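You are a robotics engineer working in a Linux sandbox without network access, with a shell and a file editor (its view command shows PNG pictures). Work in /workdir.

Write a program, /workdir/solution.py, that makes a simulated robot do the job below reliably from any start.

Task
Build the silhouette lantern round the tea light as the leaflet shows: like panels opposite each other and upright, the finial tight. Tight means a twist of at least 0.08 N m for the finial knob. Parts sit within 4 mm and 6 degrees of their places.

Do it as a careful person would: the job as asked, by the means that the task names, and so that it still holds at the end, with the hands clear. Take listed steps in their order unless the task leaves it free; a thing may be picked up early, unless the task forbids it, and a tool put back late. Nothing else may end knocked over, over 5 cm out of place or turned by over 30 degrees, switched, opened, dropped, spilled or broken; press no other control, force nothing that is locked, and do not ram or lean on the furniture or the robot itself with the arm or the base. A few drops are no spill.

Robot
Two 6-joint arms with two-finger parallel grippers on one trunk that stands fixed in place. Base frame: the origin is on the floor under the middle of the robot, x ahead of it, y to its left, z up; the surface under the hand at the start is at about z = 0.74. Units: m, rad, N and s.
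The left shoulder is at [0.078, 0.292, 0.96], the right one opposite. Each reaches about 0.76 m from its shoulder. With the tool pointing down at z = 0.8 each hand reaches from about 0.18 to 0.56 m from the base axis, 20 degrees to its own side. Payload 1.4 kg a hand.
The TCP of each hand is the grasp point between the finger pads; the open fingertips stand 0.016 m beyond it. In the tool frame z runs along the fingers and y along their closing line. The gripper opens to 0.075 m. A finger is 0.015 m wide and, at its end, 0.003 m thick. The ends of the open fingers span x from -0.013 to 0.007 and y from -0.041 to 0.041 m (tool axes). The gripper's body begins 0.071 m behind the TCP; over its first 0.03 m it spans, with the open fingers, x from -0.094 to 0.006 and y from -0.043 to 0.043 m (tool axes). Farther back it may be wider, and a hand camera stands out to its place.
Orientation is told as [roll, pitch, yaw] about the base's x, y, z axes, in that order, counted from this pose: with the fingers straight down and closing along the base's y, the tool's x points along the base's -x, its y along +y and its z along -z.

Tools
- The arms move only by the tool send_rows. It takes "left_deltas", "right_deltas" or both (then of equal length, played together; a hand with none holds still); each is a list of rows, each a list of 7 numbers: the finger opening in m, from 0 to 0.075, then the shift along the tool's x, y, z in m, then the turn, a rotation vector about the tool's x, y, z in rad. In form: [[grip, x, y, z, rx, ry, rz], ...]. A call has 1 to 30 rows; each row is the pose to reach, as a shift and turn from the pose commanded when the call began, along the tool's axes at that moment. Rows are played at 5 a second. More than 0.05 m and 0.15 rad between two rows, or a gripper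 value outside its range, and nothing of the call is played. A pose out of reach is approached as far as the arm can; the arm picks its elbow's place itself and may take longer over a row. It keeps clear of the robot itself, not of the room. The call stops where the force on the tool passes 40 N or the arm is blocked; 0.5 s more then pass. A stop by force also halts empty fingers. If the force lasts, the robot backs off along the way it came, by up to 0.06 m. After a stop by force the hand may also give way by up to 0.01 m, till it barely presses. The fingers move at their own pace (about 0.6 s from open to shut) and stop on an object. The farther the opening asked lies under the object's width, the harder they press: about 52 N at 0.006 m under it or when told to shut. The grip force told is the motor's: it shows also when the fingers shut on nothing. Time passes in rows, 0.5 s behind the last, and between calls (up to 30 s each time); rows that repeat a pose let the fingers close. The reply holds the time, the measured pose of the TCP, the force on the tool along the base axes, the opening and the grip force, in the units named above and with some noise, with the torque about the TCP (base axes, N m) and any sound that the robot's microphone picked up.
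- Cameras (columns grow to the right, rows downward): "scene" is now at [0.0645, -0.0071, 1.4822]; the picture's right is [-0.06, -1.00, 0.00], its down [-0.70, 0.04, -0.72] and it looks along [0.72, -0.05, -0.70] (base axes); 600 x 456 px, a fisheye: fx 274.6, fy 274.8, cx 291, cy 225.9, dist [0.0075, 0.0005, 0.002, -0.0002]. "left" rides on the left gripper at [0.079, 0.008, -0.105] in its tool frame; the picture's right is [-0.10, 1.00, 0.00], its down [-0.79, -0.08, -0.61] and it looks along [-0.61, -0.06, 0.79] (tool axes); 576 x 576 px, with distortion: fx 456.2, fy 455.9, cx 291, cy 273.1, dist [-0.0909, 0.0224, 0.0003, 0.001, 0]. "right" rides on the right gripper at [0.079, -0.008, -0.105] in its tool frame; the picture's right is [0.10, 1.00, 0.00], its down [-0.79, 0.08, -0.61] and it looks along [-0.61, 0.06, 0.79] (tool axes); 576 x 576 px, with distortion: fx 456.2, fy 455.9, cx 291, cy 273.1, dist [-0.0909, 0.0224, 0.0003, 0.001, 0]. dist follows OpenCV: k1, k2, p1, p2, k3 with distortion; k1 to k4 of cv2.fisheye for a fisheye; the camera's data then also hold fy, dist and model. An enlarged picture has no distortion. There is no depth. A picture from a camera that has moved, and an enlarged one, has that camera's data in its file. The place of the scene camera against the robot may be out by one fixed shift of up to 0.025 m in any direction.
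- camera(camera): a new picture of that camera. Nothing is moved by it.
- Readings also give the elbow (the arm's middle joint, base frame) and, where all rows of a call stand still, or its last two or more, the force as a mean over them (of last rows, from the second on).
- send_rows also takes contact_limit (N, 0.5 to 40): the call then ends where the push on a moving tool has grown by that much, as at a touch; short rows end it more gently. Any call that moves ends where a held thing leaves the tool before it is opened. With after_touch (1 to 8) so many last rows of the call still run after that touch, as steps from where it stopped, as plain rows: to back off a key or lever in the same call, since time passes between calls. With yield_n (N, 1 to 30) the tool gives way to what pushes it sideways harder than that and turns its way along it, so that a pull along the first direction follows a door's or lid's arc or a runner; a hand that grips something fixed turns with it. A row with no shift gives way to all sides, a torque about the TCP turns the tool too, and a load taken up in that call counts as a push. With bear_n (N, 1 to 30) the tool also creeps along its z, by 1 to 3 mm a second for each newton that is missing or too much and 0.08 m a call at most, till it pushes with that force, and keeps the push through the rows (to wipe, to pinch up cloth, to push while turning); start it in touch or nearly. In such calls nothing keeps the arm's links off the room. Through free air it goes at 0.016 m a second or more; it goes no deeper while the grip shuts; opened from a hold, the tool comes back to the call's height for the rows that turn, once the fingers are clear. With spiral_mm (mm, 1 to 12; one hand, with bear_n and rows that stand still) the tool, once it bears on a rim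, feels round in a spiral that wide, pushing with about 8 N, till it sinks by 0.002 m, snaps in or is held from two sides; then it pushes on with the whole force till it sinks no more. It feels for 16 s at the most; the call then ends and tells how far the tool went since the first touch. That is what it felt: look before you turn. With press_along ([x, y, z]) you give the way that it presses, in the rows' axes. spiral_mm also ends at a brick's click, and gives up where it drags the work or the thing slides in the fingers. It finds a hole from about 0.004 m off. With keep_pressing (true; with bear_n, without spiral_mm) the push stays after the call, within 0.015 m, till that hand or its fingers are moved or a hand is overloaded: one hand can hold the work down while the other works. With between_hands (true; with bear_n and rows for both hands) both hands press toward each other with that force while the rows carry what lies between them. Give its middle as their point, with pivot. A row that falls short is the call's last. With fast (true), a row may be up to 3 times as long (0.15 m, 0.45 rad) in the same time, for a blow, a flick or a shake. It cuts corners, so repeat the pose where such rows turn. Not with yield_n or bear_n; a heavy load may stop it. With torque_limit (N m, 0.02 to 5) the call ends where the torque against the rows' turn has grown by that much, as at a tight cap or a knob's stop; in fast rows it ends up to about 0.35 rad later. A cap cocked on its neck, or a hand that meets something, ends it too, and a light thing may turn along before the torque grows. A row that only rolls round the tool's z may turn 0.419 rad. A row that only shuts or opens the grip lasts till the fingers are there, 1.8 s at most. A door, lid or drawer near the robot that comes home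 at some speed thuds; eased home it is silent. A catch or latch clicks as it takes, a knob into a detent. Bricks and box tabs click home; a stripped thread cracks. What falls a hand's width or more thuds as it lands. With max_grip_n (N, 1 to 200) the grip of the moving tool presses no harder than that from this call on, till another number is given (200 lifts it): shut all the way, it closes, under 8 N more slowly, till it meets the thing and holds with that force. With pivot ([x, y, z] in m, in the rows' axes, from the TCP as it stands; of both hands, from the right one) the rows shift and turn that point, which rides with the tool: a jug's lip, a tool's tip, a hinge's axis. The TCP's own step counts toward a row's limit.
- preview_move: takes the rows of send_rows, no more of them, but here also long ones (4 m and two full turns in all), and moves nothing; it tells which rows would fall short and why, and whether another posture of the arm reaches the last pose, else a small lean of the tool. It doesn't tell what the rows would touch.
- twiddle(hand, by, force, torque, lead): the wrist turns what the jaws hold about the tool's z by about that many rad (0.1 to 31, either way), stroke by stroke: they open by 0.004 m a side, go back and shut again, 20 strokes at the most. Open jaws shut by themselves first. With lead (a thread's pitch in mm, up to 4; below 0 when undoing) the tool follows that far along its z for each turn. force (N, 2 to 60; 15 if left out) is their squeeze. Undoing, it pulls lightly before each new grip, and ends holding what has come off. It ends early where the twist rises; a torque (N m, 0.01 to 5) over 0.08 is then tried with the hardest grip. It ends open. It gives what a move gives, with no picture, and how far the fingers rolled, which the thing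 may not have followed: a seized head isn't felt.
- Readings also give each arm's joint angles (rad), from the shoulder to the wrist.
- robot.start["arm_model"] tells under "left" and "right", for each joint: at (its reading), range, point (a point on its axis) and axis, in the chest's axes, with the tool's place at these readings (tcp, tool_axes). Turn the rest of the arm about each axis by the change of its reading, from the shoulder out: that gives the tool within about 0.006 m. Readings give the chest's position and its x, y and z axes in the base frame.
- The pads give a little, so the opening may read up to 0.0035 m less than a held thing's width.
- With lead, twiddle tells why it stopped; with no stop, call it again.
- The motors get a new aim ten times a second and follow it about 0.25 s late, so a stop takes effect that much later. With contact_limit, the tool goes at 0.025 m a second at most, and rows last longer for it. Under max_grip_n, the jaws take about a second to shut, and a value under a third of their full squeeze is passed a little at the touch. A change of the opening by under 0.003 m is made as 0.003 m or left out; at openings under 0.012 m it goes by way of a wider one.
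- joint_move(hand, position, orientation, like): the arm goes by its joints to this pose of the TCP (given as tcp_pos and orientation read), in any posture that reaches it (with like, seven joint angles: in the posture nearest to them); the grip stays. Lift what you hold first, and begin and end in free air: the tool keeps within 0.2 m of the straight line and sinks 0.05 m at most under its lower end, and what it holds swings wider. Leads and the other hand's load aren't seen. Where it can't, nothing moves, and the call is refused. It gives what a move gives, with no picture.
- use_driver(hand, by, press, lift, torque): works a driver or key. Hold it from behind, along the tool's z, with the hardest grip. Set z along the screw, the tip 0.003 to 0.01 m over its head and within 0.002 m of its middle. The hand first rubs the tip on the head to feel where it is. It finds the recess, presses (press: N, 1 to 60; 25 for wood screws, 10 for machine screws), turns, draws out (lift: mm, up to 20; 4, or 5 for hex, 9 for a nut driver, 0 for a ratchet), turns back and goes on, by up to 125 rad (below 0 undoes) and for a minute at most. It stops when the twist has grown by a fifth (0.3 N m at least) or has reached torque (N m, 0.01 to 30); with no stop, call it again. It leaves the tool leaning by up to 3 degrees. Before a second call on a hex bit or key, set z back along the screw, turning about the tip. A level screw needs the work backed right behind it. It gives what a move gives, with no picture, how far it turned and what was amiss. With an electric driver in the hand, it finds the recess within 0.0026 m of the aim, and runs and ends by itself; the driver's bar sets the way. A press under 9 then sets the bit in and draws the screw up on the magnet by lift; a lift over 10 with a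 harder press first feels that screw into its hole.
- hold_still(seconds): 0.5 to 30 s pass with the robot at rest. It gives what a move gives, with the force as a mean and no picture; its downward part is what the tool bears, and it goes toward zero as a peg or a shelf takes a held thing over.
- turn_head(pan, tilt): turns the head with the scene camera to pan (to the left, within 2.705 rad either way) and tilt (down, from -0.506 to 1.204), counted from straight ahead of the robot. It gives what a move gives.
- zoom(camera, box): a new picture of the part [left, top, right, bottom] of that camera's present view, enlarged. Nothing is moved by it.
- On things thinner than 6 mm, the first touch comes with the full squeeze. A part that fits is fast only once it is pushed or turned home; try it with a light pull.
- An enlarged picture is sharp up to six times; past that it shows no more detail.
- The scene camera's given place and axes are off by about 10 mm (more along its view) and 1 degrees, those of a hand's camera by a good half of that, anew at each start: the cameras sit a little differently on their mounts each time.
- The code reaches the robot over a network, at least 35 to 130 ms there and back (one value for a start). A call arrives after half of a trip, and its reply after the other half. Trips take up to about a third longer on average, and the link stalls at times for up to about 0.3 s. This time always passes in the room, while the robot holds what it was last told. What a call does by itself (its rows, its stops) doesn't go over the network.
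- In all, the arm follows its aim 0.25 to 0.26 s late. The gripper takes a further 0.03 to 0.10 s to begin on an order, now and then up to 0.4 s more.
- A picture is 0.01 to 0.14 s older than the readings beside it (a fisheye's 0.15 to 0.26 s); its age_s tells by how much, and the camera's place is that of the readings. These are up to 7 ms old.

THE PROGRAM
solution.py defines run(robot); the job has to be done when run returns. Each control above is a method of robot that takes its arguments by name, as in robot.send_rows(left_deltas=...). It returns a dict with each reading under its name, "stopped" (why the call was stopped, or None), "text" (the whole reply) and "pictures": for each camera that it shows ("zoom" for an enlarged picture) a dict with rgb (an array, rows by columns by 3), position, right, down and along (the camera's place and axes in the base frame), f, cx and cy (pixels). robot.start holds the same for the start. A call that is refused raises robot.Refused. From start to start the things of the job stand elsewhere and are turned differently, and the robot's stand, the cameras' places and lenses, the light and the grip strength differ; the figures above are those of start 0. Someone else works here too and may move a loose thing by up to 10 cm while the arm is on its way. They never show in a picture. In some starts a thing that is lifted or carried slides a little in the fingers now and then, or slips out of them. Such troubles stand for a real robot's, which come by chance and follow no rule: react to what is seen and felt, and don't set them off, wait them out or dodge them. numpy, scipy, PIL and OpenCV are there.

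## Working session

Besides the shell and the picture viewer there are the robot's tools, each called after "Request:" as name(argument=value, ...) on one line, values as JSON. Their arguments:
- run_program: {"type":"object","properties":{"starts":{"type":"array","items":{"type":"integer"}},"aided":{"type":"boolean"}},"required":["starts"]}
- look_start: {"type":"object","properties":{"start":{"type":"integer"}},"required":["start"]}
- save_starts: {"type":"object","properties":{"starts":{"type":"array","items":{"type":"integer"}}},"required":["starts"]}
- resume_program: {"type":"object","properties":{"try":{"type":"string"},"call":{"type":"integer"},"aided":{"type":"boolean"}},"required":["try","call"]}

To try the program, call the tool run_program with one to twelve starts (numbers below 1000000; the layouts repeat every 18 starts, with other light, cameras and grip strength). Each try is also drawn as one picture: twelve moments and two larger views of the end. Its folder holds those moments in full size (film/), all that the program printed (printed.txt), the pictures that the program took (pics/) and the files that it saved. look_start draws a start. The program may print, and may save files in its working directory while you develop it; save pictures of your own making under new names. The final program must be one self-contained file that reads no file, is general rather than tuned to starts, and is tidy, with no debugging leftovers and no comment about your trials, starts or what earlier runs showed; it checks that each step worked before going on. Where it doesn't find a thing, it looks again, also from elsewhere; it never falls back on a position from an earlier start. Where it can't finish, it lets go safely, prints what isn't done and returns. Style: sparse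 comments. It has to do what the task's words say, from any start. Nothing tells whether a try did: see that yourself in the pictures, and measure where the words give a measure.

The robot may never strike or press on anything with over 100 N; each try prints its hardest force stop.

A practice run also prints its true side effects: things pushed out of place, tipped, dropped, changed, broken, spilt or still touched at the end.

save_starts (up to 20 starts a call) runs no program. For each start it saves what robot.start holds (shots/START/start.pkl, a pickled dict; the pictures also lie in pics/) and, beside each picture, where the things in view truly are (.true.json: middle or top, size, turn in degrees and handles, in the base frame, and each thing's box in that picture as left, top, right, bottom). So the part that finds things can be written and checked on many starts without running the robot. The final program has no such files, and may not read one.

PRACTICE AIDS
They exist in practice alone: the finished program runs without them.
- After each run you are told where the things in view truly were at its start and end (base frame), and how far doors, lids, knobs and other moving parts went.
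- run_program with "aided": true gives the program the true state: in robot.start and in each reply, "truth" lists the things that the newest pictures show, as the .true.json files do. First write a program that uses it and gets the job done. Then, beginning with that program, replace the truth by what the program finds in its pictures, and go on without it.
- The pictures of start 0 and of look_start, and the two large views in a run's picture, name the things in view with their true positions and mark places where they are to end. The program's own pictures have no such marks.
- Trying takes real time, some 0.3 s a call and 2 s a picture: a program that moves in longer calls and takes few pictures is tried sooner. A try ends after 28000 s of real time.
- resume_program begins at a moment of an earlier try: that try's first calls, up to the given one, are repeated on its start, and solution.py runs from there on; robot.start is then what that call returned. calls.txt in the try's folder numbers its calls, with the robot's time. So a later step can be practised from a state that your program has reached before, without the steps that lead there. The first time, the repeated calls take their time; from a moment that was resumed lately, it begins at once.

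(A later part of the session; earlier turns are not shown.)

```bash
cd /workdir && cat src/f_room.py src/g_parts.py src/h_bench.py
```

```text
# ---------------------------------------------------------------- keeping clear

def placed(shape, T):
    R = T[:3, :3]
    return [(apply(T, points), np.c_[planes[:, :3] @ R.T, planes[:, 3] - planes[:, :3] @ R.T @ T[:3, 3]])
            for points, planes in zip(shape.pieces, shape.planes)]


@lru_cache(None)
def beam(length):
    return Shape([box((-34, length + 34), (-36, 36), (-34, 34))])


def limbs(arm, q):
    """Upper arm, forearm and the two parts of the wrist."""
    _, axes, points = arm.links(q + arm.errors[:6])
    points, pieces = points + arm.errors[6:9], []
    wrist = points[4] + axes[4] * ((points[5] - points[4]) @ axes[4])
    for a, b in ((points[1], points[2]), (points[2], points[3]), (points[3], wrist), (wrist, points[4])):
        x = unit(b - a)
        pieces += placed(beam(round(np.linalg.norm(b - a) / MM)), pose(a, np.c_[x, axes[1], np.cross(x, axes[1])]))
    return pieces


class Room:
    """What one arm has to keep clear of."""

    def __init__(self, arm, bodies, other=None):
        self.arm, self.known = arm, {}
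        self.pieces = [p for b in bodies if arm.hand not in b.chain() for p in placed(b.shape, b.world())]
        if other:
            self.pieces += limbs(other, other.q)
        self.low = np.array([p.min(0) for p, _ in self.pieces])
        self.high = np.array([p.max(0) for p, _ in self.pieces])

    def distance(self, pieces, enough=0.05):
        least = enough
        for points, planes in pieces:
            apart = np.maximum(self.low - points.max(0), points.min(0) - self.high).max(1)
            for k in np.flatnonzero(apart < least):
                corners, faces = self.pieces[k]
                least = min(least, max(apart[k], ((points @ faces[:, :3].T).min(0) + faces[:, 3]).max(),
                                       ((corners @ planes[:, :3].T).min(0) + planes[:, 3]).max()))
        return least

    def clearance(self, q, opening=None):
        """The least distance of the arm from the rest: as it is, or without a load at this opening."""
        arm, T = self.arm, self.arm.tool(q)
        pieces = placed(arm.hand.shape if opening is None else gripper_shape(round(opening / MM)), T)
        if arm.load and opening is None:
            pieces += placed(arm.load.shape, T @ arm.load.T)
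        folded = min(np.hypot(*(points[:, :2] - arm.points[0, :2]).T).min() for points, _ in pieces[:4]) - 0.09
        return min(self.distance(pieces + limbs(arm, q)), folded)

    def trouble(self, T, opening):
        """How awkward a pose of the hand is; inf where it can't be taken."""
        key = (T.round(4) + 0.0).tobytes(), opening
            q = self.arm.joints(T, margin=0.04)
            clearance = -1 if q is None else self.clearance(q, opening)
            self.known[key] = np.inf if clearance < 1.5 * MM else (
                3 * max(0, 1 - clearance / 0.012) ** 2 + 3 * max(0, 1 - self.arm.leeway(q) / 0.25) ** 2)

    def troubles(self, poses, opening):
        total = 0
        for T in poses:
            total += self.trouble(T, opening) if total < np.inf else 0
        return total

    def steps(self, a, b):
        n = int(np.abs((b - a) * [0.5, 0.5, 0.4, 0.3, 0.3, 0.15]).max() / 0.014) + 1
        return np.linspace(a, b, n + 1)[1:]

    def route(self, start, goal, margin=0.025):
        """Joint positions to pass on a clear way, or None."""
        arm = self.arm
        ends = [(arm.tool(q), self.clearance(q)) for q in (start, goal)]

        def clear(a, b):
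            for q in self.steps(a, b)[::-1]:
                T = arm.tool(q)
                need = min(c - MM + 0.2 * np.linalg.norm(gap(T, E) * LEVER) for E, c in ends)
                if self.clearance(q) < min(need, margin):
                    return False
            return True

        if clear(start, goal):
            return [goal]
        rng, nodes = np.random.default_rng(1), [start, goal]
        for k in range(40):
            T = ends[k % 2][0] if k < 16 else arm.tool(start + rng.random() * (goal - start))
            size = 0.3 + k / 30
            back = unit((arm.points[0] - T[:3, 3]) * [1, 1, 0])
            shift = EZ * rng.uniform(0.04, 0.16) + back * rng.uniform(0, 0.08) + rng.normal(size=3) * 0.03
            q = arm.joints(nudged(T, np.r_[shift, np.cross(EZ, back) * rng.uniform(0, 0.3)] * size))
            if q is not None and self.clearance(q) > margin:
                nodes.append(q)
        cost = np.array([[np.linalg.norm((a - b) * [1, 1, 1, 0.6, 0.6, 0.3]) + 0.15 for a in nodes] for b in nodes])
        tried = set()
        while True:
            total, before = dijkstra(cost, indices=0, return_predecessors=True)
            if np.isinf(total[1]):
                return None
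            way = [1]
            while way[0]:
                way.insert(0, before[way[0]])
            for a, b in zip(way, way[1:]):
                if (a, b) not in tried and not clear(nodes[a], nodes[b]):
                    cost[a, b] = cost[b, a] = 0
                    break
                tried.add((a, b))
            else:
                return [nodes[k] for k in way[1:]]


# ---------------------------------------------------------------- parts, grips and the poses of each fitting

LEANS = (0, 10, 20, 30, 40, 50, -10, -20)
QUARTERS = [turn(k * 90 * DEG * EZ) for k in range(4)]
POST_TILT, POST_HEIGHT, ROOF_SEAT = 14, 88 * MM, 81 * MM


def grips(height, leans=LEANS, shifts=(0,), yaws=(0,)):
    """Costs and poses of the hand on an upright part, the lowest corner of the fingertips at this height."""
    return [((lean / 35) ** 2 - 0.02 * x,
             pose(R=turn(yaw * DEG * EZ)) @ pose(np.array([x, 0, height + 7 * abs(np.sin(lean * DEG))]) * MM,
                                                 upright(0, lean * DEG)) @ pose([0.001, 0, -0.016]))
            for lean in leans for x in shifts for yaw in yaws]


class Kind:
    """turns: how many turns about z leave it the same; width: between the fingers; rise: the lift that frees it;
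    force: of the grip; slack and play: how far its pose is in doubt where it stands and in the hand."""

    def __init__(self, shape, turns, holds, width, rise, force, slack, play):
        self.shape, self.holds, self.width, self.rise, self.force = shape, holds, width * MM, rise * MM, force
        self.turns = [pose(R=turn(2 * np.pi * k / turns * EZ)) for k in range(turns)]
        self.slack, self.play = np.array(slack, float), np.array(play, float)
        self.wide, self.free = self.width + 18 * MM, self.width + 11 * MM


KINDS = {
    "tea light": Kind(LIGHT, 24, grips(8), 38, 45, 15, [4, 4, 0.7, 5, 5, 0.1], [3, 2, 3, 20, 40, 0.1]),
    "post": Kind(POST, 4, grips(78), 12, 35, 55, [4, 4, 0.5, 8, 8, 2], [3, 0.7, 3, 8, 30, 0.2]),
    "panel": Kind(PANEL, 2, grips(64, LEANS[:6], (0, -7, -14)), 2.4, 30, 45, [3, 3, 0.3, 20, 2, 10],
                  [3, 0.7, 3, 6, 30, 6]),
    "roof": Kind(ROOF, 4, grips(33, yaws=range(0, 90, 15)), 28, 45, 45, [4, 4, 1, 5, 5, 30], [3, 3, 3, 30, 30, 30]),
    "finial": Kind(FINIAL, 24, grips(10), 26, 45, 20, [4, 4, 0.7, 5, 5, 0.1], [3, 2, 3, 15, 40, 0.1]),
}


class Part(Frame):
    def __init__(self, name, T):
        super().__init__(T, shape=KINDS[name].shape)
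        self.name, self.fitted = name, False

    @property
    def kind(self):
        return KINDS[self.name]


def post_pose(socket, way, slack, height, tilt=POST_TILT):
    """A post leaning towards a corner of its socket, with its low corner slack short of it at a height (mm)."""
    corner = 5.7 * MM * way
    lean = turn(np.cross(EZ, unit(way)) * tilt * DEG)
    return socket @ pose(corner + (height * EZ - slack * way) * MM, lean) @ pose(-corner)


def panel_pose(slot, x, y, z, roll=0, swing=0):
    """A panel with its first corner at x, y, z (mm) of the slot, the other corner raised and swung aside."""
    R = turn(swing * DEG * EZ) @ turn(-roll * DEG * EY)
    return slot @ pose(np.array([x, y, z]) * MM, R) @ pose(32.5 * MM * EX)


def light_uses(base):
    return [([base @ R, nudged(base @ R, 0.03 * EZ)], base @ R) for R in KINDS["tea light"].turns]


def post_uses(base, corner):
    sockets = [base @ pose(corner, R) for R in QUARTERS]
    return [([post_pose(socket, way, 3.5, 18), nudged(socket, 0.005 * EZ), nudged(socket, -0.02 * EZ)], (socket, way))
            for socket in sockets for way in np.sign(CORNERS)]


def panel_uses(base, side):
    slots = [base @ pose(side * SOCKET, R) for R in QUARTERS if abs(R[:, 0] @ side) < 0.5]
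    return [([slot, panel_pose(slot, -26.5, 0, 100, 12), panel_pose(slot, -32.5, 0, 80)], slot) for slot in slots]


def roof_uses(base):
    seats = [base @ pose(ROOF_SEAT * EZ, R) for R in QUARTERS]
    return [([T, nudged(T, 0.025 * EZ)], T) for T in seats]


def finial_uses(top):
    poses = [top @ R for R in KINDS["finial"].turns]
    return [([nudged(T, 0.02 * EZ), T @ pose(R=turn(-0.7 * EZ)), T @ pose(R=turn(0.7 * EZ))], T) for T in poses]


# ---------------------------------------------------------------- looking and moving

def corners_of(body):
    return apply(body.world(), np.vstack(body.shape.pieces))


class Bench:
    def __init__(self, robot):
        self.robot = robot
        self.arms = [Arm(robot, "left"), Arm(robot, "right")]
        self.things, self.trunk = [], Frame(np.eye(4), shape=TRUNK)
        self.base = self.board = None

    def other(self, arm):
        return self.arms[arm is self.arms[0]]

    def bodies(self):
        return self.things + [arm.hand for arm in self.arms] + [self.trunk]

    def room(self, arm):
        return Room(arm, self.bodies(), self.other(arm))

    def apart(self, arm, q):
        other = self.other(arm)
        return Room(arm, [other.hand], other).distance(placed(arm.hand.shape, arm.tool(q)) + limbs(arm, q), 0.1)

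    def travel(self, arm, q):
        if q is None:
            raise Failed("a pose is out of reach")
        if np.abs(q - arm.q).max() < 0.01:
            return
        room = self.room(arm)
        way = room.route(arm.q, q) or room.route(arm.q, q, 0.012)
        if way is None:
            raise Failed("no clear way for the %s arm" % arm.name)
        path = np.vstack([room.steps(a, b) for a, b in zip([arm.q] + way, way)])
        keep = sorted({0, *range(1, len(path), 2), *range(max(len(path) - 3, 0), len(path))})
        if np.abs(q - arm.q).max() > 0.4:
            arm.patch = np.eye(4)
        if not arm.follow(list(path[keep])):
            raise Failed("the %s arm was stopped on its way" % arm.name)

    def park(self, arm):
        self.travel(arm, arm.joints(pose([0.24, arm.side * 0.42, 1.0], upright(0, 0))))

    def go(self, arm, T):
        """Takes the hand to a pose, after the other arm has made way if it has to."""
        q = arm.joints(T)
        if q is not None and (self.apart(arm, q) < 0.05 or self.room(arm).route(arm.q, q) is None):
            self.park(self.other(arm))
        self.travel(arm, q)

    def measure(self, views, free, reach, fixed=()):
        """Fits the frames in free, each within its spread, to the edges of those and the fixed bodies."""
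        for frame, spread in free.items():
            frame.spread = np.asarray(spread, float) * MM
        shown = [b for b in [*free, *fixed] if b.shape and len(b.shape.edges)]
        fit(views, self.bodies(), reach, [(v, b) for v in views for b in shown])
        for frame in free:
            frame.spread = None
        return min(b.support for b in shown)

    def anchor(self, arm, reach=0.012, spread=(10, 10, 10, 30, 30, 30)):
        """Finds the hand's true pose from the base in its picture."""
        view = arm.view(corners_of(self.base), reach + 0.004)
        if self.measure([view], {arm.hand: spread}, reach, [self.base]) < 0.5:
            arm.note(arm.reply)
            return False
        arm.learn()
        return True

    def lookouts(self, arm, point, distances, clear=0.035, count=400):
        """Clear joint positions from which the hand's camera has a point in view."""
        room, rng, found = self.room(arm), np.random.default_rng(0), []
        bearing = np.arctan2(*(point - arm.points[0])[1::-1])
        for _ in range(count):
            yaw, lean, roll, up, aside = rng.uniform([-70, -10, -15, 18, -14], [70, 60, 15, 32, 14]) * DEG
            R = upright(bearing + yaw, lean) @ turn(roll * EX)
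            sight = unit(np.array([-np.tan(up), np.tan(aside), 1]))
            q = arm.joints(pose(point - R @ (arm.eye.T[:3, 3] + rng.uniform(*distances) * sight), R), margin=0.08)
            if q is not None and room.clearance(q) > clear:
                found.append(q)
        return found

    def hidden(self, arm, q, points):
        eye = apply(arm.tool(q), arm.eye.T[:3, 3])
        return np.any([ray_hits(eye, points, b, 0) < 0.97 for b in self.bodies() if b is not arm.hand], 0).mean()

    def tune(self, arm):
        """Learns how the arm's readings are off, from looks at the base in widely different postures."""
        point, marks = self.base.T[:3, 3], apply(self.base.T, CORNERS)
        for _ in range(9):
            first = not arm.sightings
            found = self.lookouts(arm, point, (0.22, 0.42), 0.049 if len(arm.sightings) < 2 else 0.035)
            found = [q for q in found if self.hidden(arm, q, marks) == 0 and np.abs(q - arm.q).max() > 0.1]
            if len(arm.sightings) >= 6 or not found:
                break
            if first:
                q = max(found, key=lambda q: arm.tool(q)[2, 3] + 0.3 * min(arm.leeway(q), 0.3))
            else:
                q = max(found, key=lambda q: min(np.linalg.norm(q - s[0]) for s in arm.sightings + [(arm.q,)]))
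            try:
                self.travel(arm, q)
            except Failed:
                continue
            self.anchor(arm, *((0.045, (20, 20, 20, 80, 80, 80)) if first else (0.02,)))
        self.park(arm)
        if len(arm.sightings) < 3:
            raise Failed("the %s hand's camera doesn't find the base" % arm.name)

    def watch(self, worker, points):
        """Brings the other hand's camera to where it sees these points across the worker's own view."""
        arm, middle = self.other(worker), points.mean(0)
        marks = apply(self.base.T, CORNERS) + 2 * MM * EZ
        own = unit((middle - worker.eye.world()[:3, 3]) * [1, 1, 0])

        def fault(q):
            eye = arm.tool(q) @ arm.eye.T
            way = middle - eye[:3, 3]
            return (self.hidden(arm, q, points) + 0.3 * self.hidden(arm, q, marks) + 0.5 * np.linalg.norm(way)
                    + 0.5 * (unit(way * [1, 1, 0]) @ own) ** 2 + 0.3 * abs(unit(way)[2] + 0.5)
                    + 3 * max(0, 0.08 - self.apart(arm, q)) + 5 * max(0, 0.93 - unit(way) @ eye[:3, 2]))

        found = self.lookouts(arm, middle, (0.26, 0.42))
        ranked = sorted(((fault(q), tuple(q)) for q in found))
        for cost, q in ranked[:6]:
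            if fault(arm.q) < cost + 0.12:
                return
            try:
                self.travel(arm, np.array(q))
            except Failed:
                continue
            self.anchor(arm)
            return
        raise Failed("no place to watch from")

    def look(self, points, free=None, held=None):
        """Pictures of both hands: finds the hands from the base, then the held part and the free bodies."""
        free, sharp = dict(free or {}), [1, 1, 1, 3, 3, 3]
        views = [arm.view(np.r_[corners_of(self.base)[1::2], points], 0.008) for arm in self.arms]
        self.measure(views, {arm.hand: [3, 3, 3, 8, 8, 8] for arm in self.arms}, 0.005, [self.base])
        if held:
            hold = inv(held.T)[:3, 3] * [1, 0, 1]
            slips = grid(span(0.009, 0.0015), [0], span(0.009, 0.0015), [0], span(0.15, 0.025), [0])
            found, _ = seek(views, held, self.bodies(), held.world() @ pose(hold) @ slips @ pose(-hold))
            held.T, free[held] = inv(held.parent.T) @ found, held.kind.play
        self.measure(views, {**{arm.hand: sharp for arm in self.arms}, **free}, 0.003, [self.base])
        for arm in self.arms:
            arm.learn(False)
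        return views

    def plan(self, part, uses):
        """The least awkward arm, turn of the part, grip and use; a use has poses that the part is to take."""
        best, kind = (np.inf, None), part.kind
        for arm in self.arms:
            room = Room(arm, [b for b in self.things if b not in (part, self.board, self.base)] + [self.trunk])
            for first, grip in sorted(kind.holds, key=lambda g: g[0]):
                if first >= best[0]:
                    break
                take = put = np.inf, None
                for R in kind.turns:
                    T = part.T @ R @ grip
                    reach = np.linalg.norm(T[:3, 3] - arm.points[1])
                    if reach < 0.62:
                        poses = [nudged(T, h * kind.rise * EZ) for h in (0, 0.5, 1)]
                        take = min(take, (3 * reach + room.troubles(poses, kind.wide), R), key=lambda t: t[0])
                for poses, use in uses if first + take[0] < best[0] else ():
                    put = min(put, (room.troubles([P @ grip for P in poses], kind.free), use), key=lambda t: t[0])
                if first + take[0] + put[0] < best[0]:
                    best = first + take[0] + put[0], (arm, take[1], grip, put[1])
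        if best[1] is None:
            raise Failed("no way to take and place the " + part.name)
        return best[1]
```

```bash
cd /workdir && cat src/i_fit.py dev/harness.py dev/exp7.py dev/fake.py dev/off.py dev/lash.py
```

```text
# ---------------------------------------------------------------- fitting the parts

def note(*words):
    pass


class Fitter(Bench):
    def spot(self, arm, part):
        """Finds a standing part from the hand that hovers over it."""
        view, slack = arm.view(corners_of(part), 0.018), part.kind.slack * MM
        lines = [span(2.6 * s, step) if s > 2 * step else [0] for s, step in zip(slack, (0.0012,) * 3 + (0.014,) * 3)]
        if part.name == "panel":
            lines[0], lines[3] = span(0.006, 0.002), span(0.12, 0.02)
        before = part.T
        part.T, _ = seek([view], part, self.bodies(), part.T @ grid(*lines))
        support = self.measure([view], {part: part.kind.slack}, 0.002)
        note("spot", part.name, support, twist_of(inv(before) @ part.T) * 1000)
        if support < 0.45:
            part.T = before
            raise Failed("the %s isn't where it was" % part.name)

    def take(self, part, uses):
        kind = part.kind
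        arm, R, grip, use = self.plan(part, uses)
        part.T = part.T @ R
        arm.set_grip(kind.wide, max_grip_n=kind.force)
        self.go(arm, nudged(part.T @ grip, kind.rise * EZ))
        self.spot(arm, part)
        above = nudged(part.T @ grip, 0.8 * kind.rise * EZ)
        if np.linalg.norm(gap(arm.hand.T, above)[:2]) > 3 * MM:
            arm.slide(above)
        arm.reach(part.T @ grip, 1.5 * MM)
        miss = twist_of(grip @ inv(arm.hand.T) @ part.T)
        arm.set_grip(0)
        arm.play([], rest=3)
        note("take", arm.name, np.round(np.arcsin(grip[0, 2]) / DEG), miss * 1000, arm.width)
        if not -0.006 < arm.width - kind.width < 0.002 or arm.width < 0.0006:
            arm.set_grip(kind.wide)
            arm.slide(nudged(arm.hand.T, kind.rise * EZ))
            raise Failed("the %s isn't in the fingers" % part.name)
        part.T = inv(grip) @ twist(miss * [1, 0, 1, 0, 1, 0] if part.name != "roof" else miss)
        part.parent, arm.load = arm.hand, part
        arm.slide(nudged(arm.hand.T, (kind.rise + 0.005) * EZ))
        return arm, use

    def bring(self, arm, place, points):
        """Carries the load to a pose over its place and measures it there."""
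        part = arm.load
        self.go(arm, place @ inv(part.T))
        self.watch(arm, apply(place, points))
        self.see(arm)

    def see(self, arm, free=None):
        part = arm.load
        views = self.look(corners_of(part), free, part)
        if part.support < 0.4:
            raise Failed("the %s isn't seen in the hand" % part.name)
        return views

    def line_up(self, arm, place, point, tolerance, tries=4):
        """Holds the load at a pose, till a point of it is seen within tolerance of where it belongs."""
        for _ in range(tries):
            arm.carry(place)
            self.see(arm)
            miss = apply(arm.load.world(), point) - apply(place, point)
            note("line up", miss * 1000, gap(place, arm.load.world())[3:] * 1000, arm.load.support)
            if np.abs(miss * [1, 1, 0.5]).max() < tolerance:
                break

    def release(self, arm):
        part = arm.load
        arm.relax()
        part.T, part.parent, arm.load = part.world(), None, None
        arm.set_grip(part.kind.free)
        arm.slide(nudged(arm.hand.T, part.kind.rise * EZ))

    def confirm(self, part, place, spread):
        """Looks whether a part that was let go sits in its place."""
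        part.T = place
        self.look(corners_of(part), {part: spread})
        miss = gap(place, part.T)
        note("confirm", part.name, part.support, miss * 1000)
        if part.support < 0.4 or np.linalg.norm(miss[:3]) > 3 * MM or np.linalg.norm(miss[3:]) > 5 * DEG:
            raise Failed("the %s doesn't sit in its place" % part.name)
        part.fitted = True

    def fit_light(self, light):
        arm, seat = self.take(light, light_uses(self.base.T))
        self.bring(arm, nudged(seat, 0.03 * EZ), lathe([(19, 0), (19, 18)], 6))
        for _ in range(4):
            self.line_up(arm, nudged(seat, 0.011 * EZ), ANY, 1.2 * MM)
            arm.push(nudged(seat, -MM * EZ), 5, ANY, -EZ, ANY)
            self.see(arm)
            miss = gap(seat, light.world())
            note("light down", miss * 1000)
            if miss[2] < 2.5 * MM and np.linalg.norm(miss[:2]) < 3 * MM:
                self.release(arm)
                return self.confirm(light, seat, [2, 2, 2, 40, 40, 0.1])
        raise Failed("the tea light doesn't go into the ring")

    def fit_post(self, post, corner):
        arm, (socket, way) = self.take(post, post_uses(self.base.T, corner))
        low, ahead = 5.7 * MM * way, socket[:3, :3] @ unit(way)

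        def state(tag):
            P = inv(socket) @ post.world()
            note(tag, (apply(P, low) - low) * (way + EZ) * 1000, turn_of(P) * 1000, post.support, arm.reply[arm.name + "_wrist_force"])

        self.bring(arm, post_pose(socket, way, 3.5, 18), box((-6, 6), (-6, 6), (0, 20, 50)))
        for _ in range(5):
            self.line_up(arm, post_pose(socket, way, 3.5, 5), low, 2 * MM)
            arm.push(post_pose(socket, way, 3.5, -2.8), 4, low, -0.5 * EZ, ANY)
            state("touch")
            force = -0.5 * EZ
            for side in (0.6, -0.6, 0):
                force, start = 2.5 * unit(ahead + side * np.cross(EZ, ahead)) - 0.5 * EZ, force
                arm.push(post_pose(socket, way, -0.5, -3), 3, low, force, start)
                state("side")
            self.see(arm)
            state("corner")
            force, start = 1.2 * ahead - 2 * EZ, force
            arm.push(post_pose(socket, way, -0.5, -5, 0), 10, low, force, start)
            state("upright")
            arm.push(post_pose(socket, way, 0, -21, 0), 6, low, -2.5 * EZ, force)
            self.see(arm)
            state("down")
            if gap(socket, post.world())[2] < -16 * MM:
                self.release(arm)
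                return self.confirm(post, nudged(socket, -0.02 * EZ), [0.5, 0.5, 2, 30, 30, 0.2])
            arm.carry(nudged(post.world(), (0.008 - gap(socket, post.world())[2]) * EZ))
        raise Failed("the post doesn't go into its socket")

    def fit_panel(self, panel, side):
        arm, slot = self.take(panel, panel_uses(self.base.T, side))
        posts = [b for b in self.things if b.shape is POST]
        posts = [min(posts, key=lambda p: np.linalg.norm(p.T[:3, 3] - apply(slot, s * SOCKET * EX))) for s in (-1, 1)]
        first, back = -32.5 * MM * EX, -slot[:3, 0]
        loose = {post: [0.3, 0.3, 0.1, 30, 30, 0.2] for post in posts}

        def state(tag):
            self.see(arm, loose)
            P = inv(slot) @ panel.world()
            note(tag, apply(P, first) * 1000, apply(P, -first) * 1000, "tops", *[apply(inv(slot) @ p.T, [0, 0, .108])[:2] * 1000 for p in posts], np.array([b.support for b in [panel] + posts]), arm.reply[arm.name + "_wrist_force"])

        self.bring(arm, panel_pose(slot, -26.5, 2.8, 102, 12), box((-32, 0, 32), (0,), (-20, 0, 30)))
        for _ in range(4):
            self.line_up(arm, panel_pose(slot, -26, 2.8, 93, 12), first, 1.5 * MM)
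            arm.carry(panel_pose(slot, -26, 2.8, 82, 12))
            arm.push(panel_pose(slot, -32, 2.8, 82, 12), 4, first, 0.8 * back, ANY)
            state("pushed")
            arm.push(panel_pose(slot, -33, -7, 82, 12), 10, first, 0.8 * back)
            arm.push(panel_pose(slot, -35, 0, 82, 12), 5, first, 0.8 * back)
            state("back")
            arm.push(panel_pose(slot, -36, 0, 79), 10, first, 0.8 * back)
            state("level")
            arm.carry(panel_pose(slot, -32.5, 0, 76))
            state("centre")
            for swing in (4, -4, 0):
                arm.slide(panel_pose(slot, -32.5, 0, 75, 0, swing) @ inv(panel.T), 1.5 * MM)
            state("swung")
            arm.carry(panel_pose(slot, -32.5, 0, 45))
            state("half")
            if gap(slot, panel.world())[2] < 0.05:
                arm.carry(panel_pose(slot, -32.5, 0, 0))
                state("down")
                if np.linalg.norm(gap(slot, panel.world())[:3]) < 4 * MM:
                    self.release(arm)
                    return self.confirm(panel, slot, [1, 1, 2, 30, 10, 10])
            arm.carry(nudged(panel.world(), (0.095 - gap(slot, panel.world())[2]) * EZ))
        raise Failed("the panel doesn't go into its grooves")

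    def fit_roof(self, roof):
        arm, seat = self.take(roof, roof_uses(self.base.T))
        self.bring(arm, nudged(seat, 0.025 * EZ), box((-46, 46), (-46, 46), (0, 8)))
        for radius in (2, 4, 5, 5):
            self.line_up(arm, nudged(seat, 0.012 * EZ), ANY, 1.2 * MM)
            arm.push(nudged(seat, -MM * EZ), 5, ANY, -1.5 * EZ, ANY)
            self.see(arm)
            note("roof down", gap(seat, roof.world()) * 1000)
            round_trip = [nudged(seat, np.array([radius * np.cos(a), radius * np.sin(a), -1]) * MM)
                          for a in np.arange(13) * np.pi / 6] + [nudged(seat, -MM * EZ)]
            arm.press([P @ inv(roof.T) for P in round_trip], roof.T[:3, 3], -2 * EZ)
            self.see(arm)
            miss = gap(seat, roof.world())
            note("roof round", miss * 1000)
            if miss[2] + 0.05 * np.abs(miss[3:5]).sum() < 3 * MM:
                self.release(arm)
                return self.confirm(roof, seat, [2, 2, 2, 30, 30, 30])
        raise Failed("the roof doesn't go over the posts")

    def fit_finial(self, finial, roof):
        arm, top = self.take(finial, finial_uses(roof.T @ pose(55 * MM * EZ)))
        loose = {roof: [2, 2, 0.5, 5, 5, 30]}

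        def at(height, angle):
            return pose(apply(roof.T, (55 + height) * MM * EZ), top[:3, :3] @ turn(angle * EZ))

        def state(tag):
            self.see(arm, loose)
            note(tag, twist_of(inv(roof.T) @ finial.world() @ pose(-55 * MM * EZ))[:3] * 1000, (inv(roof.T) @ finial.world())[:2, 2] * 1000, gap(self.base.T, roof.T)[:3] * 1000, finial.support, roof.support, arm.reply[arm.name + "_wrist_force"], arm.reply[arm.name + "_moment"])
            return twist_of(inv(roof.T) @ finial.world())[:3] - 55 * MM * EZ

        self.bring(arm, at(15, 0.7), lathe([(11, -20), (11, 0), (13, 15)], 6))
        state("far")
        for _ in range(6):
            self.line_up(arm, at(3, 0.7), ANY, 0.7 * MM)
            arm.push(at(-3, 0.7), 4, ANY, -EZ, ANY)
            miss = state("down")
            if np.linalg.norm(miss[:2]) < 0.9 * MM:
                break
        for stroke in range(40):
            height = miss[2] / MM
            poses = [at(height - 0.5, a) @ inv(finial.T) for a in np.linspace(0.7, -0.7, 13)[1:]]
            arm.press(poses, finial.T[:3, 3], -2 * EZ)
            miss = state("stroke %d" % stroke)
            if miss[2] < -5.7 * MM:
                break
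            arm.relax()
            arm.set_grip(finial.kind.free)
            arm.follow(arm.path([at(miss[2] / MM, a) @ inv(finial.T) for a in np.linspace(-0.7, 0.7, 9)[1:]]))
            arm.reach(at(miss[2] / MM, 0.7) @ inv(finial.T), 1.2 * MM, 2)
            arm.set_grip(0)
        self.release(arm)


# ================= development harness
import pickle, io, time, base64, zlib, traceback, copy
from PIL import Image, ImageDraw
np.set_printoptions(suppress=True, linewidth=220, precision=2)
LOG = []
FITS = []
class Rec:
    def __init__(s, robot):
        s._r = robot; s.start = robot.start; s.Refused = robot.Refused; s.n = 0; s.truth = robot.start.get('truth'); s.t = 0
        LOG.append(('start', {}, strip(robot.start)))
    def __getattr__(s, name):
        fn = getattr(s._r, name)
        def call(**k):
            r = fn(**k); s.n += 1
            s.t = r.get('time', s.t)
            if r.get('pictures') and 'truth' in r: s.truth = r['truth']
            for p in r.get('pictures', {}).values(): p['call'] = s.n
            LOG.append((name, k, strip(r)))
            odd = [l for l in r.get('text', '').split('\n') if name not in ('zoom', 'camera') and not l.startswith(('time', 'left_', 'right_', 'chest', 'head pan', 'left joints', 'right joints'))]
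            if odd or r.get('stopped'): print('   [call %d %s] %s | %s' % (s.n, name, r.get('stopped'), ' / '.join(odd)[:400]))
            return r
        return call
def strip(r):
    r = {k: v for k, v in r.items() if k != 'truth'}
    r['pictures'] = {n: {k: v for k, v in p.items() if k != 'rgb'} for n, p in r.get('pictures', {}).items()}
    return r
class Pk(pickle.Pickler):
    def persistent_id(s, o):
        if isinstance(o, type) and globals().get(o.__name__) is o and o.__module__ == Frame.__module__: return ('g', o.__name__)
        if isinstance(o, Rec): return ('robot',)
        if isinstance(o, np.ndarray) and o.ndim == 3 and o.dtype == np.uint8: return ('img', o.shape)
        if isinstance(o, Shape):
            for n, v in globals().items():
                if v is o: return ('g', n)
            if getattr(o, 'made', None): return ('made',) + o.made
        if isinstance(o, View): return ('view', o.meta, o.eye)
class Up(pickle.Unpickler):
    robot = None; loader = None
    def persistent_load(s, p):
        if p[0] == 'g': return globals()[p[1]]
        if p[0] == 'robot': return Up.robot
        if p[0] == 'img': return np.zeros(p[1], np.uint8)
        if p[0] == 'made': return globals()[p[1]](*p[2])
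        if p[0] == 'view': return Up.loader(p[1], p[2]) if Up.loader else None
def dumps(o):
    b = io.BytesIO(); Pk(b).dump(o); return b.getvalue()
def loads(b): return Up(io.BytesIO(b)).load()
def tagged(name):
    fn = globals()[name]
    def make(*a):
        sh = fn(*a); sh.made = (name, a); return sh
    globals()[name] = make
tagged('gripper_shape'); tagged('finger_shape')
_vi = View.__init__
def _view_init(s, picture, eye=None):
    _vi(s, picture, eye); s.meta = {k: v for k, v in picture.items() if k != 'rgb'}
View.__init__ = _view_init
_fit = fit
def sname(b):
    return next((n for n, v in globals().items() if v is b.shape), getattr(b.shape, 'made', ('?',))[0])
def fit(views, bodies, reach, pairs, **k):
    k['pairs'] = pairs
    for b in bodies: b.shares = {}
    FITS.append(dumps((views, bodies, reach, k)))
    return _fit(views, bodies, reach, **k)
def overlay(view, matches, gamma=.6, scale=1):
    im = Image.fromarray((255 * (view.rgb / 255) ** gamma).astype(np.uint8))
    if scale != 1: im = im.resize((int(im.width * scale), int(im.height * scale)), Image.BICUBIC)
    d = ImageDraw.Draw(im)
    for v, body, E, found, normal, weight, span, noise in matches:
        if v is view:
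            uv = v.pixels(apply(body.world(), E[:, :3])); ok = (abs(((uv - found) * normal).sum(1)) < 1.5 * noise) & (weight > .3)
            for (x, y), o in zip((uv + .5) * scale, ok): d.rectangle([x - .5, y - .5, x + .5, y + .5], fill=(0, 255, 255) if o else (255, 0, 0))
    return np.array(im)
STATES = {}
def checkpoint(name, job):
    STATES[name] = (job.robot.n, dumps(job)); print('## checkpoint', name, 'call', job.robot.n, 't', job.robot.t)
def run(robot):
    rec = Rec(robot); Up.robot = REC[0] = rec; t = time.process_time()
    try:
        dev_main(rec)
    except Exception:
        print(traceback.format_exc())
    finally:
        print('calls', rec.n, 'cpu', round(time.process_time() - t), 'fits', len(FITS))
        pickle.dump(dict(log=LOG, fits=FITS, states=STATES), open('log.pkl', 'wb'))

def truth_pose(t, lift):
    return pose(np.array(t['centre']) - [0, 0, lift], turn(t['yaw'] * DEG * EZ))
def from_truth(job):
    tr = {}
    for t in job.robot.truth: tr.setdefault(t['name'], []).append(t)
    c = np.mean([t['centre'] for t in tr['corner post']], 0) * [1, 1, 0] + [-.055, -.1995, .775] if 'lantern base' not in tr else np.array(tr['lantern base'][0]['centre']) + [0, 0, .01]; z = c - [0, 0, .026]
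    job.base = Frame(pose(c), shape=BASE)
    job.posts = [Part('post', pose(z + [.055, .132 + .045 * k, 0])) for k in range(4)]
    at = [(.083, -.15), (-.007, -.25), (.083, -.25), (-.007, -.15)]; Q = turn(90 * DEG * EZ)
    job.panels = [Part('panel', pose(z + [x, y, 0], Q)) for x, y in at]
    job.holders = [Frame(pose(z + [x, y, 0], Q), shape=HOLDER) for x, y in at]
    job.rack = Frame(pose(z + [.055, .1995, 0]), shape=RACK)
    job.roof = Part('roof', truth_pose(tr['lantern roof'][0], .027))
    job.light = Part('tea light', truth_pose(tr['battery tea light'][0], .017))
    job.finial = Part('finial', truth_pose(tr['finial knob'][0], .015))
    job.leaflet = Frame(pose(z + [.17, 0, -.009], turn(15 * DEG * EY)), shape=Shape([box((0, 100), (-260, 260), (0, 275))]))
    job.board = Frame(pose(z), shape=BOARD); job.light.T = pose(job.light.T[:3, 3]); job.finial.T = pose(job.finial.T[:3, 3])
    job.things = [job.base, job.board, job.rack, job.leaflet, job.roof, job.light, job.finial] + job.posts + job.panels + job.holders
def true_of(robot, name, near):
    return min(((t['centre'], t['yaw'], t['tilt']) for t in robot.truth if t['name'] == name), key=lambda t: np.linalg.norm(t[0] - near), default=None)

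REC = [None]
def note(*w):
    print('%4d' % REC[0].n, 'f%d' % len(FITS), *[round(float(x), 4 if abs(x) < .08 else 2) if isinstance(x, (float, np.floating)) else np.round(x, 1) if isinstance(x, np.ndarray) and np.abs(x).max() > 1 else x for x in w])
def dev_main(robot):
    job = Fitter(robot); from_truth(job)
    for a in job.arms:
        a.jump(a.joints(pose([.24, a.side * .42, 1.0], upright(0, 0)))); a.calibrate()
    for a in job.arms:
        job.tune(a); note('tuned', len(a.sightings), a.errors * 1000, np.abs([gap(a.modelled(q, a.errors), T) for q, T in a.sightings]).max(0) * 1000)
    steps = [(job.fit_light, job.light)] + [(job.fit_post, p, c) for p, c in zip(job.posts[::-1], CORNERS)]
    steps += [(job.fit_panel, job.panels[k], s) for k, s in zip((0, 1, 2, 3), (EX, -EX, EY, -EY))] + [(job.fit_roof, job.roof), (job.fit_finial, job.finial, job.roof)]
    for k, (f, *args) in enumerate(steps):
        checkpoint('%d' % k, job); f(*args)
    for a in job.arms: job.park(a)
"""Dry run of the planning code with an ideal robot and no pictures."""
exec(open('/workdir/dev/off.py').read())
class Fake:
    Refused = RuntimeError
    def __init__(s, n):
        s.start = pickle.load(open('/workdir/shots/%d/start.pkl' % n, 'rb')); s.n = 0; s.t = 0
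        s.truth = []
        for f in glob.glob('/workdir/shots/%d/pics/*.true.json' % n):
            for t in json.load(open(f))['things']:
                if not any(u['name'] == t['name'] and u['centre'] == t['centre'] for u in s.truth): s.truth.append(t)
def ideal(n):
    rb = Fake(n); REC[0] = rb; job = Fitter(rb); from_truth(job)
    for a in job.arms: put(a, a.joints(pose([.24, a.side * .42, 1.0], upright(0, 0))))
    return job
def put(a, q): a.q = q; a.hand.T = a.tool(q)
if __name__ == '__main__':
  for n in map(int, sys.argv[1:]):
    try: job = ideal(n)
    except KeyError as e: print(n, 'missing', e); continue
    B = job.base.T; t = time.time(); out = []
    for a in job.arms: out.append(len(job.lookouts(a, B[:3, 3], (.22, .42), .049)))
    todo = [(job.light, light_uses(B))] + [(p, post_uses(B, c)) for p, c in zip(job.posts[::-1], CORNERS)] + [(p, panel_uses(B, s)) for p, s in zip(job.panels, (EX, -EX, EY, -EY))] + [(job.roof, roof_uses(B)), (job.finial, finial_uses(B @ pose(.136 * EZ)))]
    for p, uses in todo:
        try:
            a, R, G, use = job.plan(p, uses); out.append('%s%d' % (a.name[0], round(np.arctan2(np.hypot(G[0, 2], G[1, 2]), -G[2, 2]) / DEG)))
        except Failed: out.append('FAIL'); use = uses[0][1]
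        p.T = nudged(use[0], -.02 * EZ) if p.name == 'post' else use
    print(n, B[:2, 3], *out, '%.0fs' % (time.time() - t))
import glob, sys, json, os
sys.path.insert(0, '/workdir')
for _f in sorted(glob.glob('/workdir/src/*.py')) + ['/workdir/dev/harness.py']: exec(compile(open(_f).read(), _f, 'exec'))
from mont import mont
class Run:
    def __init__(s, pat):
        s.dir = sorted(glob.glob('/workdir/runs/' + pat + '*'))[-1]
        s.__dict__.update(pickle.load(open(s.dir + '/log.pkl', 'rb')))
        s.pics = [(json.load(open(f)), f[:-5] + '.png') for f in sorted(glob.glob(s.dir + '/pics/*zoom.json'), key=lambda f: int(os.path.basename(f).split('_')[0]))]
        metas = [e[2]['pictures']['zoom'] for e in s.log if e[0] == 'zoom']
        s.file = {m['call']: p[1] for m, p in zip(metas[::-1], s.pics[::-1])}; s.meta = {m['call']: m for m in metas}
    def picture(s, call): return dict(s.meta[call], rgb=np.array(Image.open(s.file[call]).convert('RGB')))
    def load(s, b):
        cache = {}
        def loader(m, eye):
            if (m['call'], id(eye)) not in cache: cache[m['call'], id(eye)] = View(s.picture(m['call']), eye)
            return cache[m['call'], id(eye)]
        Up.loader = loader; return loads(b)
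    def refit(s, i, **o):
        views, bodies, reach, k = s.load(s.fits[i]); m = _fit(views, bodies, reach, **k)
        return views, bodies, m
    def show(s, idx, out='/tmp/a.png', cols=3, size=None, **o):
        ims = []
        for i in idx:
            views, bodies, m = s.refit(i); ims += [overlay(v, m, **o) for v in views]
            print(i, [v.meta['call'] for v in views], [(sname(b), round(b.support, 2)) for b in bodies if b.shares])
        mont(ims, out, cols, size)
exec(open('/workdir/dev/off.py').read())
from scipy.optimize import least_squares
def data(name):
    r=Run(name); f='/tmp/%s.pkl'%name
    job=r.load(r.states['0'][1])
    if os.path.exists(f): return r,job,pickle.load(open(f,'rb'))
    S={}
    for i in range(len(r.fits)):
        Up.loader=lambda m,e:m['call']; v,bs,_,k=loads(r.fits[i])
        if {sname(p[1]) for p in k['pairs']}!={'BASE'}: continue
        views,bodies,m=r.refit(i); base=[b for b in bodies if b.shape is BASE][0]
        for v in views:
            h,n=base.shares.get(v,(0,1))
            if h>.75*n and n>70: S[v.meta['call']]=(r.log[v.meta['call']][1]['camera'],v.eye.parent.T)
    pickle.dump(S,open(f,'wb')); return r,job,S
def history(r,job,a):
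    """per call: reading q and list of aims"""
    out=[]; cmd=None
    for n,(name,k,rep) in enumerate(r.log):
        aims=[]
        if name=='joint_move' and k['hand']==a.name:
            cmd=pose(k['position'],Rotation.from_euler('xyz',k['orientation']).as_matrix()@DOWN); aims=[a.inverse(cmd,np.array(k['like'])[JOINTS])]; qa=aims[0]
        if name=='send_rows' and a.name+'_deltas' in k:
            for row in k[a.name+'_deltas']: T=cmd@twist(np.array(row[1:])); qa=a.inverse(T,qa); aims.append(qa)
            cmd=T
        if a.name+'_tcp_pos' in rep: a.note(rep)
        out.append((a.q.copy(),aims,rep.get(a.name+'_wrist_force')))
    return out
if __name__=='__main__':
  for name in sys.argv[1:]:
    r,job,S=data(name)
    for a in job.arms:
        H=history(r,job,a); calls=[c for c in S if S[c][0]==a.name]
        calls=[c for i,c in enumerate(calls) if i==0 or np.abs(H[c][0]-H[calls[i-1]][0]).max()>.002]
        # reconstructed joint path through a play operator
        path=[]; q=H[0][0]; idx=[]
        for qr,aims,_ in H:
            for x in aims: q=np.clip(q,x-a.sag-a.drag,x-a.sag+a.drag); path.append(q)
            if aims: path[-1]=qr
            q=qr; path.append(q); idx.append(len(path)-1)
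        def states(b):
            z=path[0].copy(); out=[]
            for q in path: z=np.clip(z,q-b,q+b); out.append(z-q)
            return np.array(out)[idx]
        def res(x,use):
            d=states(np.abs(x[15:21])*use)
            return np.concatenate([gap(a.modelled(H[c][0]+d[c],x[:15]),S[c][1])*LEVER*1000 for c in calls]+[x[:15]/np.r_[[.05]*6,[.015]*3,[.0025]*3,[.008]*3]*.3])
        for use in (np.zeros(6),np.ones(6)):
            s=least_squares(res,np.r_[a.errors,[.003]*6],args=(use,),loss='soft_l1',x_scale=.003,max_nfev=25)
            R=s.fun[:-15].reshape(-1,6); print(name,a.name,len(calls),'rms',R.std(0),'med',np.median(np.abs(R),0),'lash',np.abs(s.x[15:])*1000*use)
```

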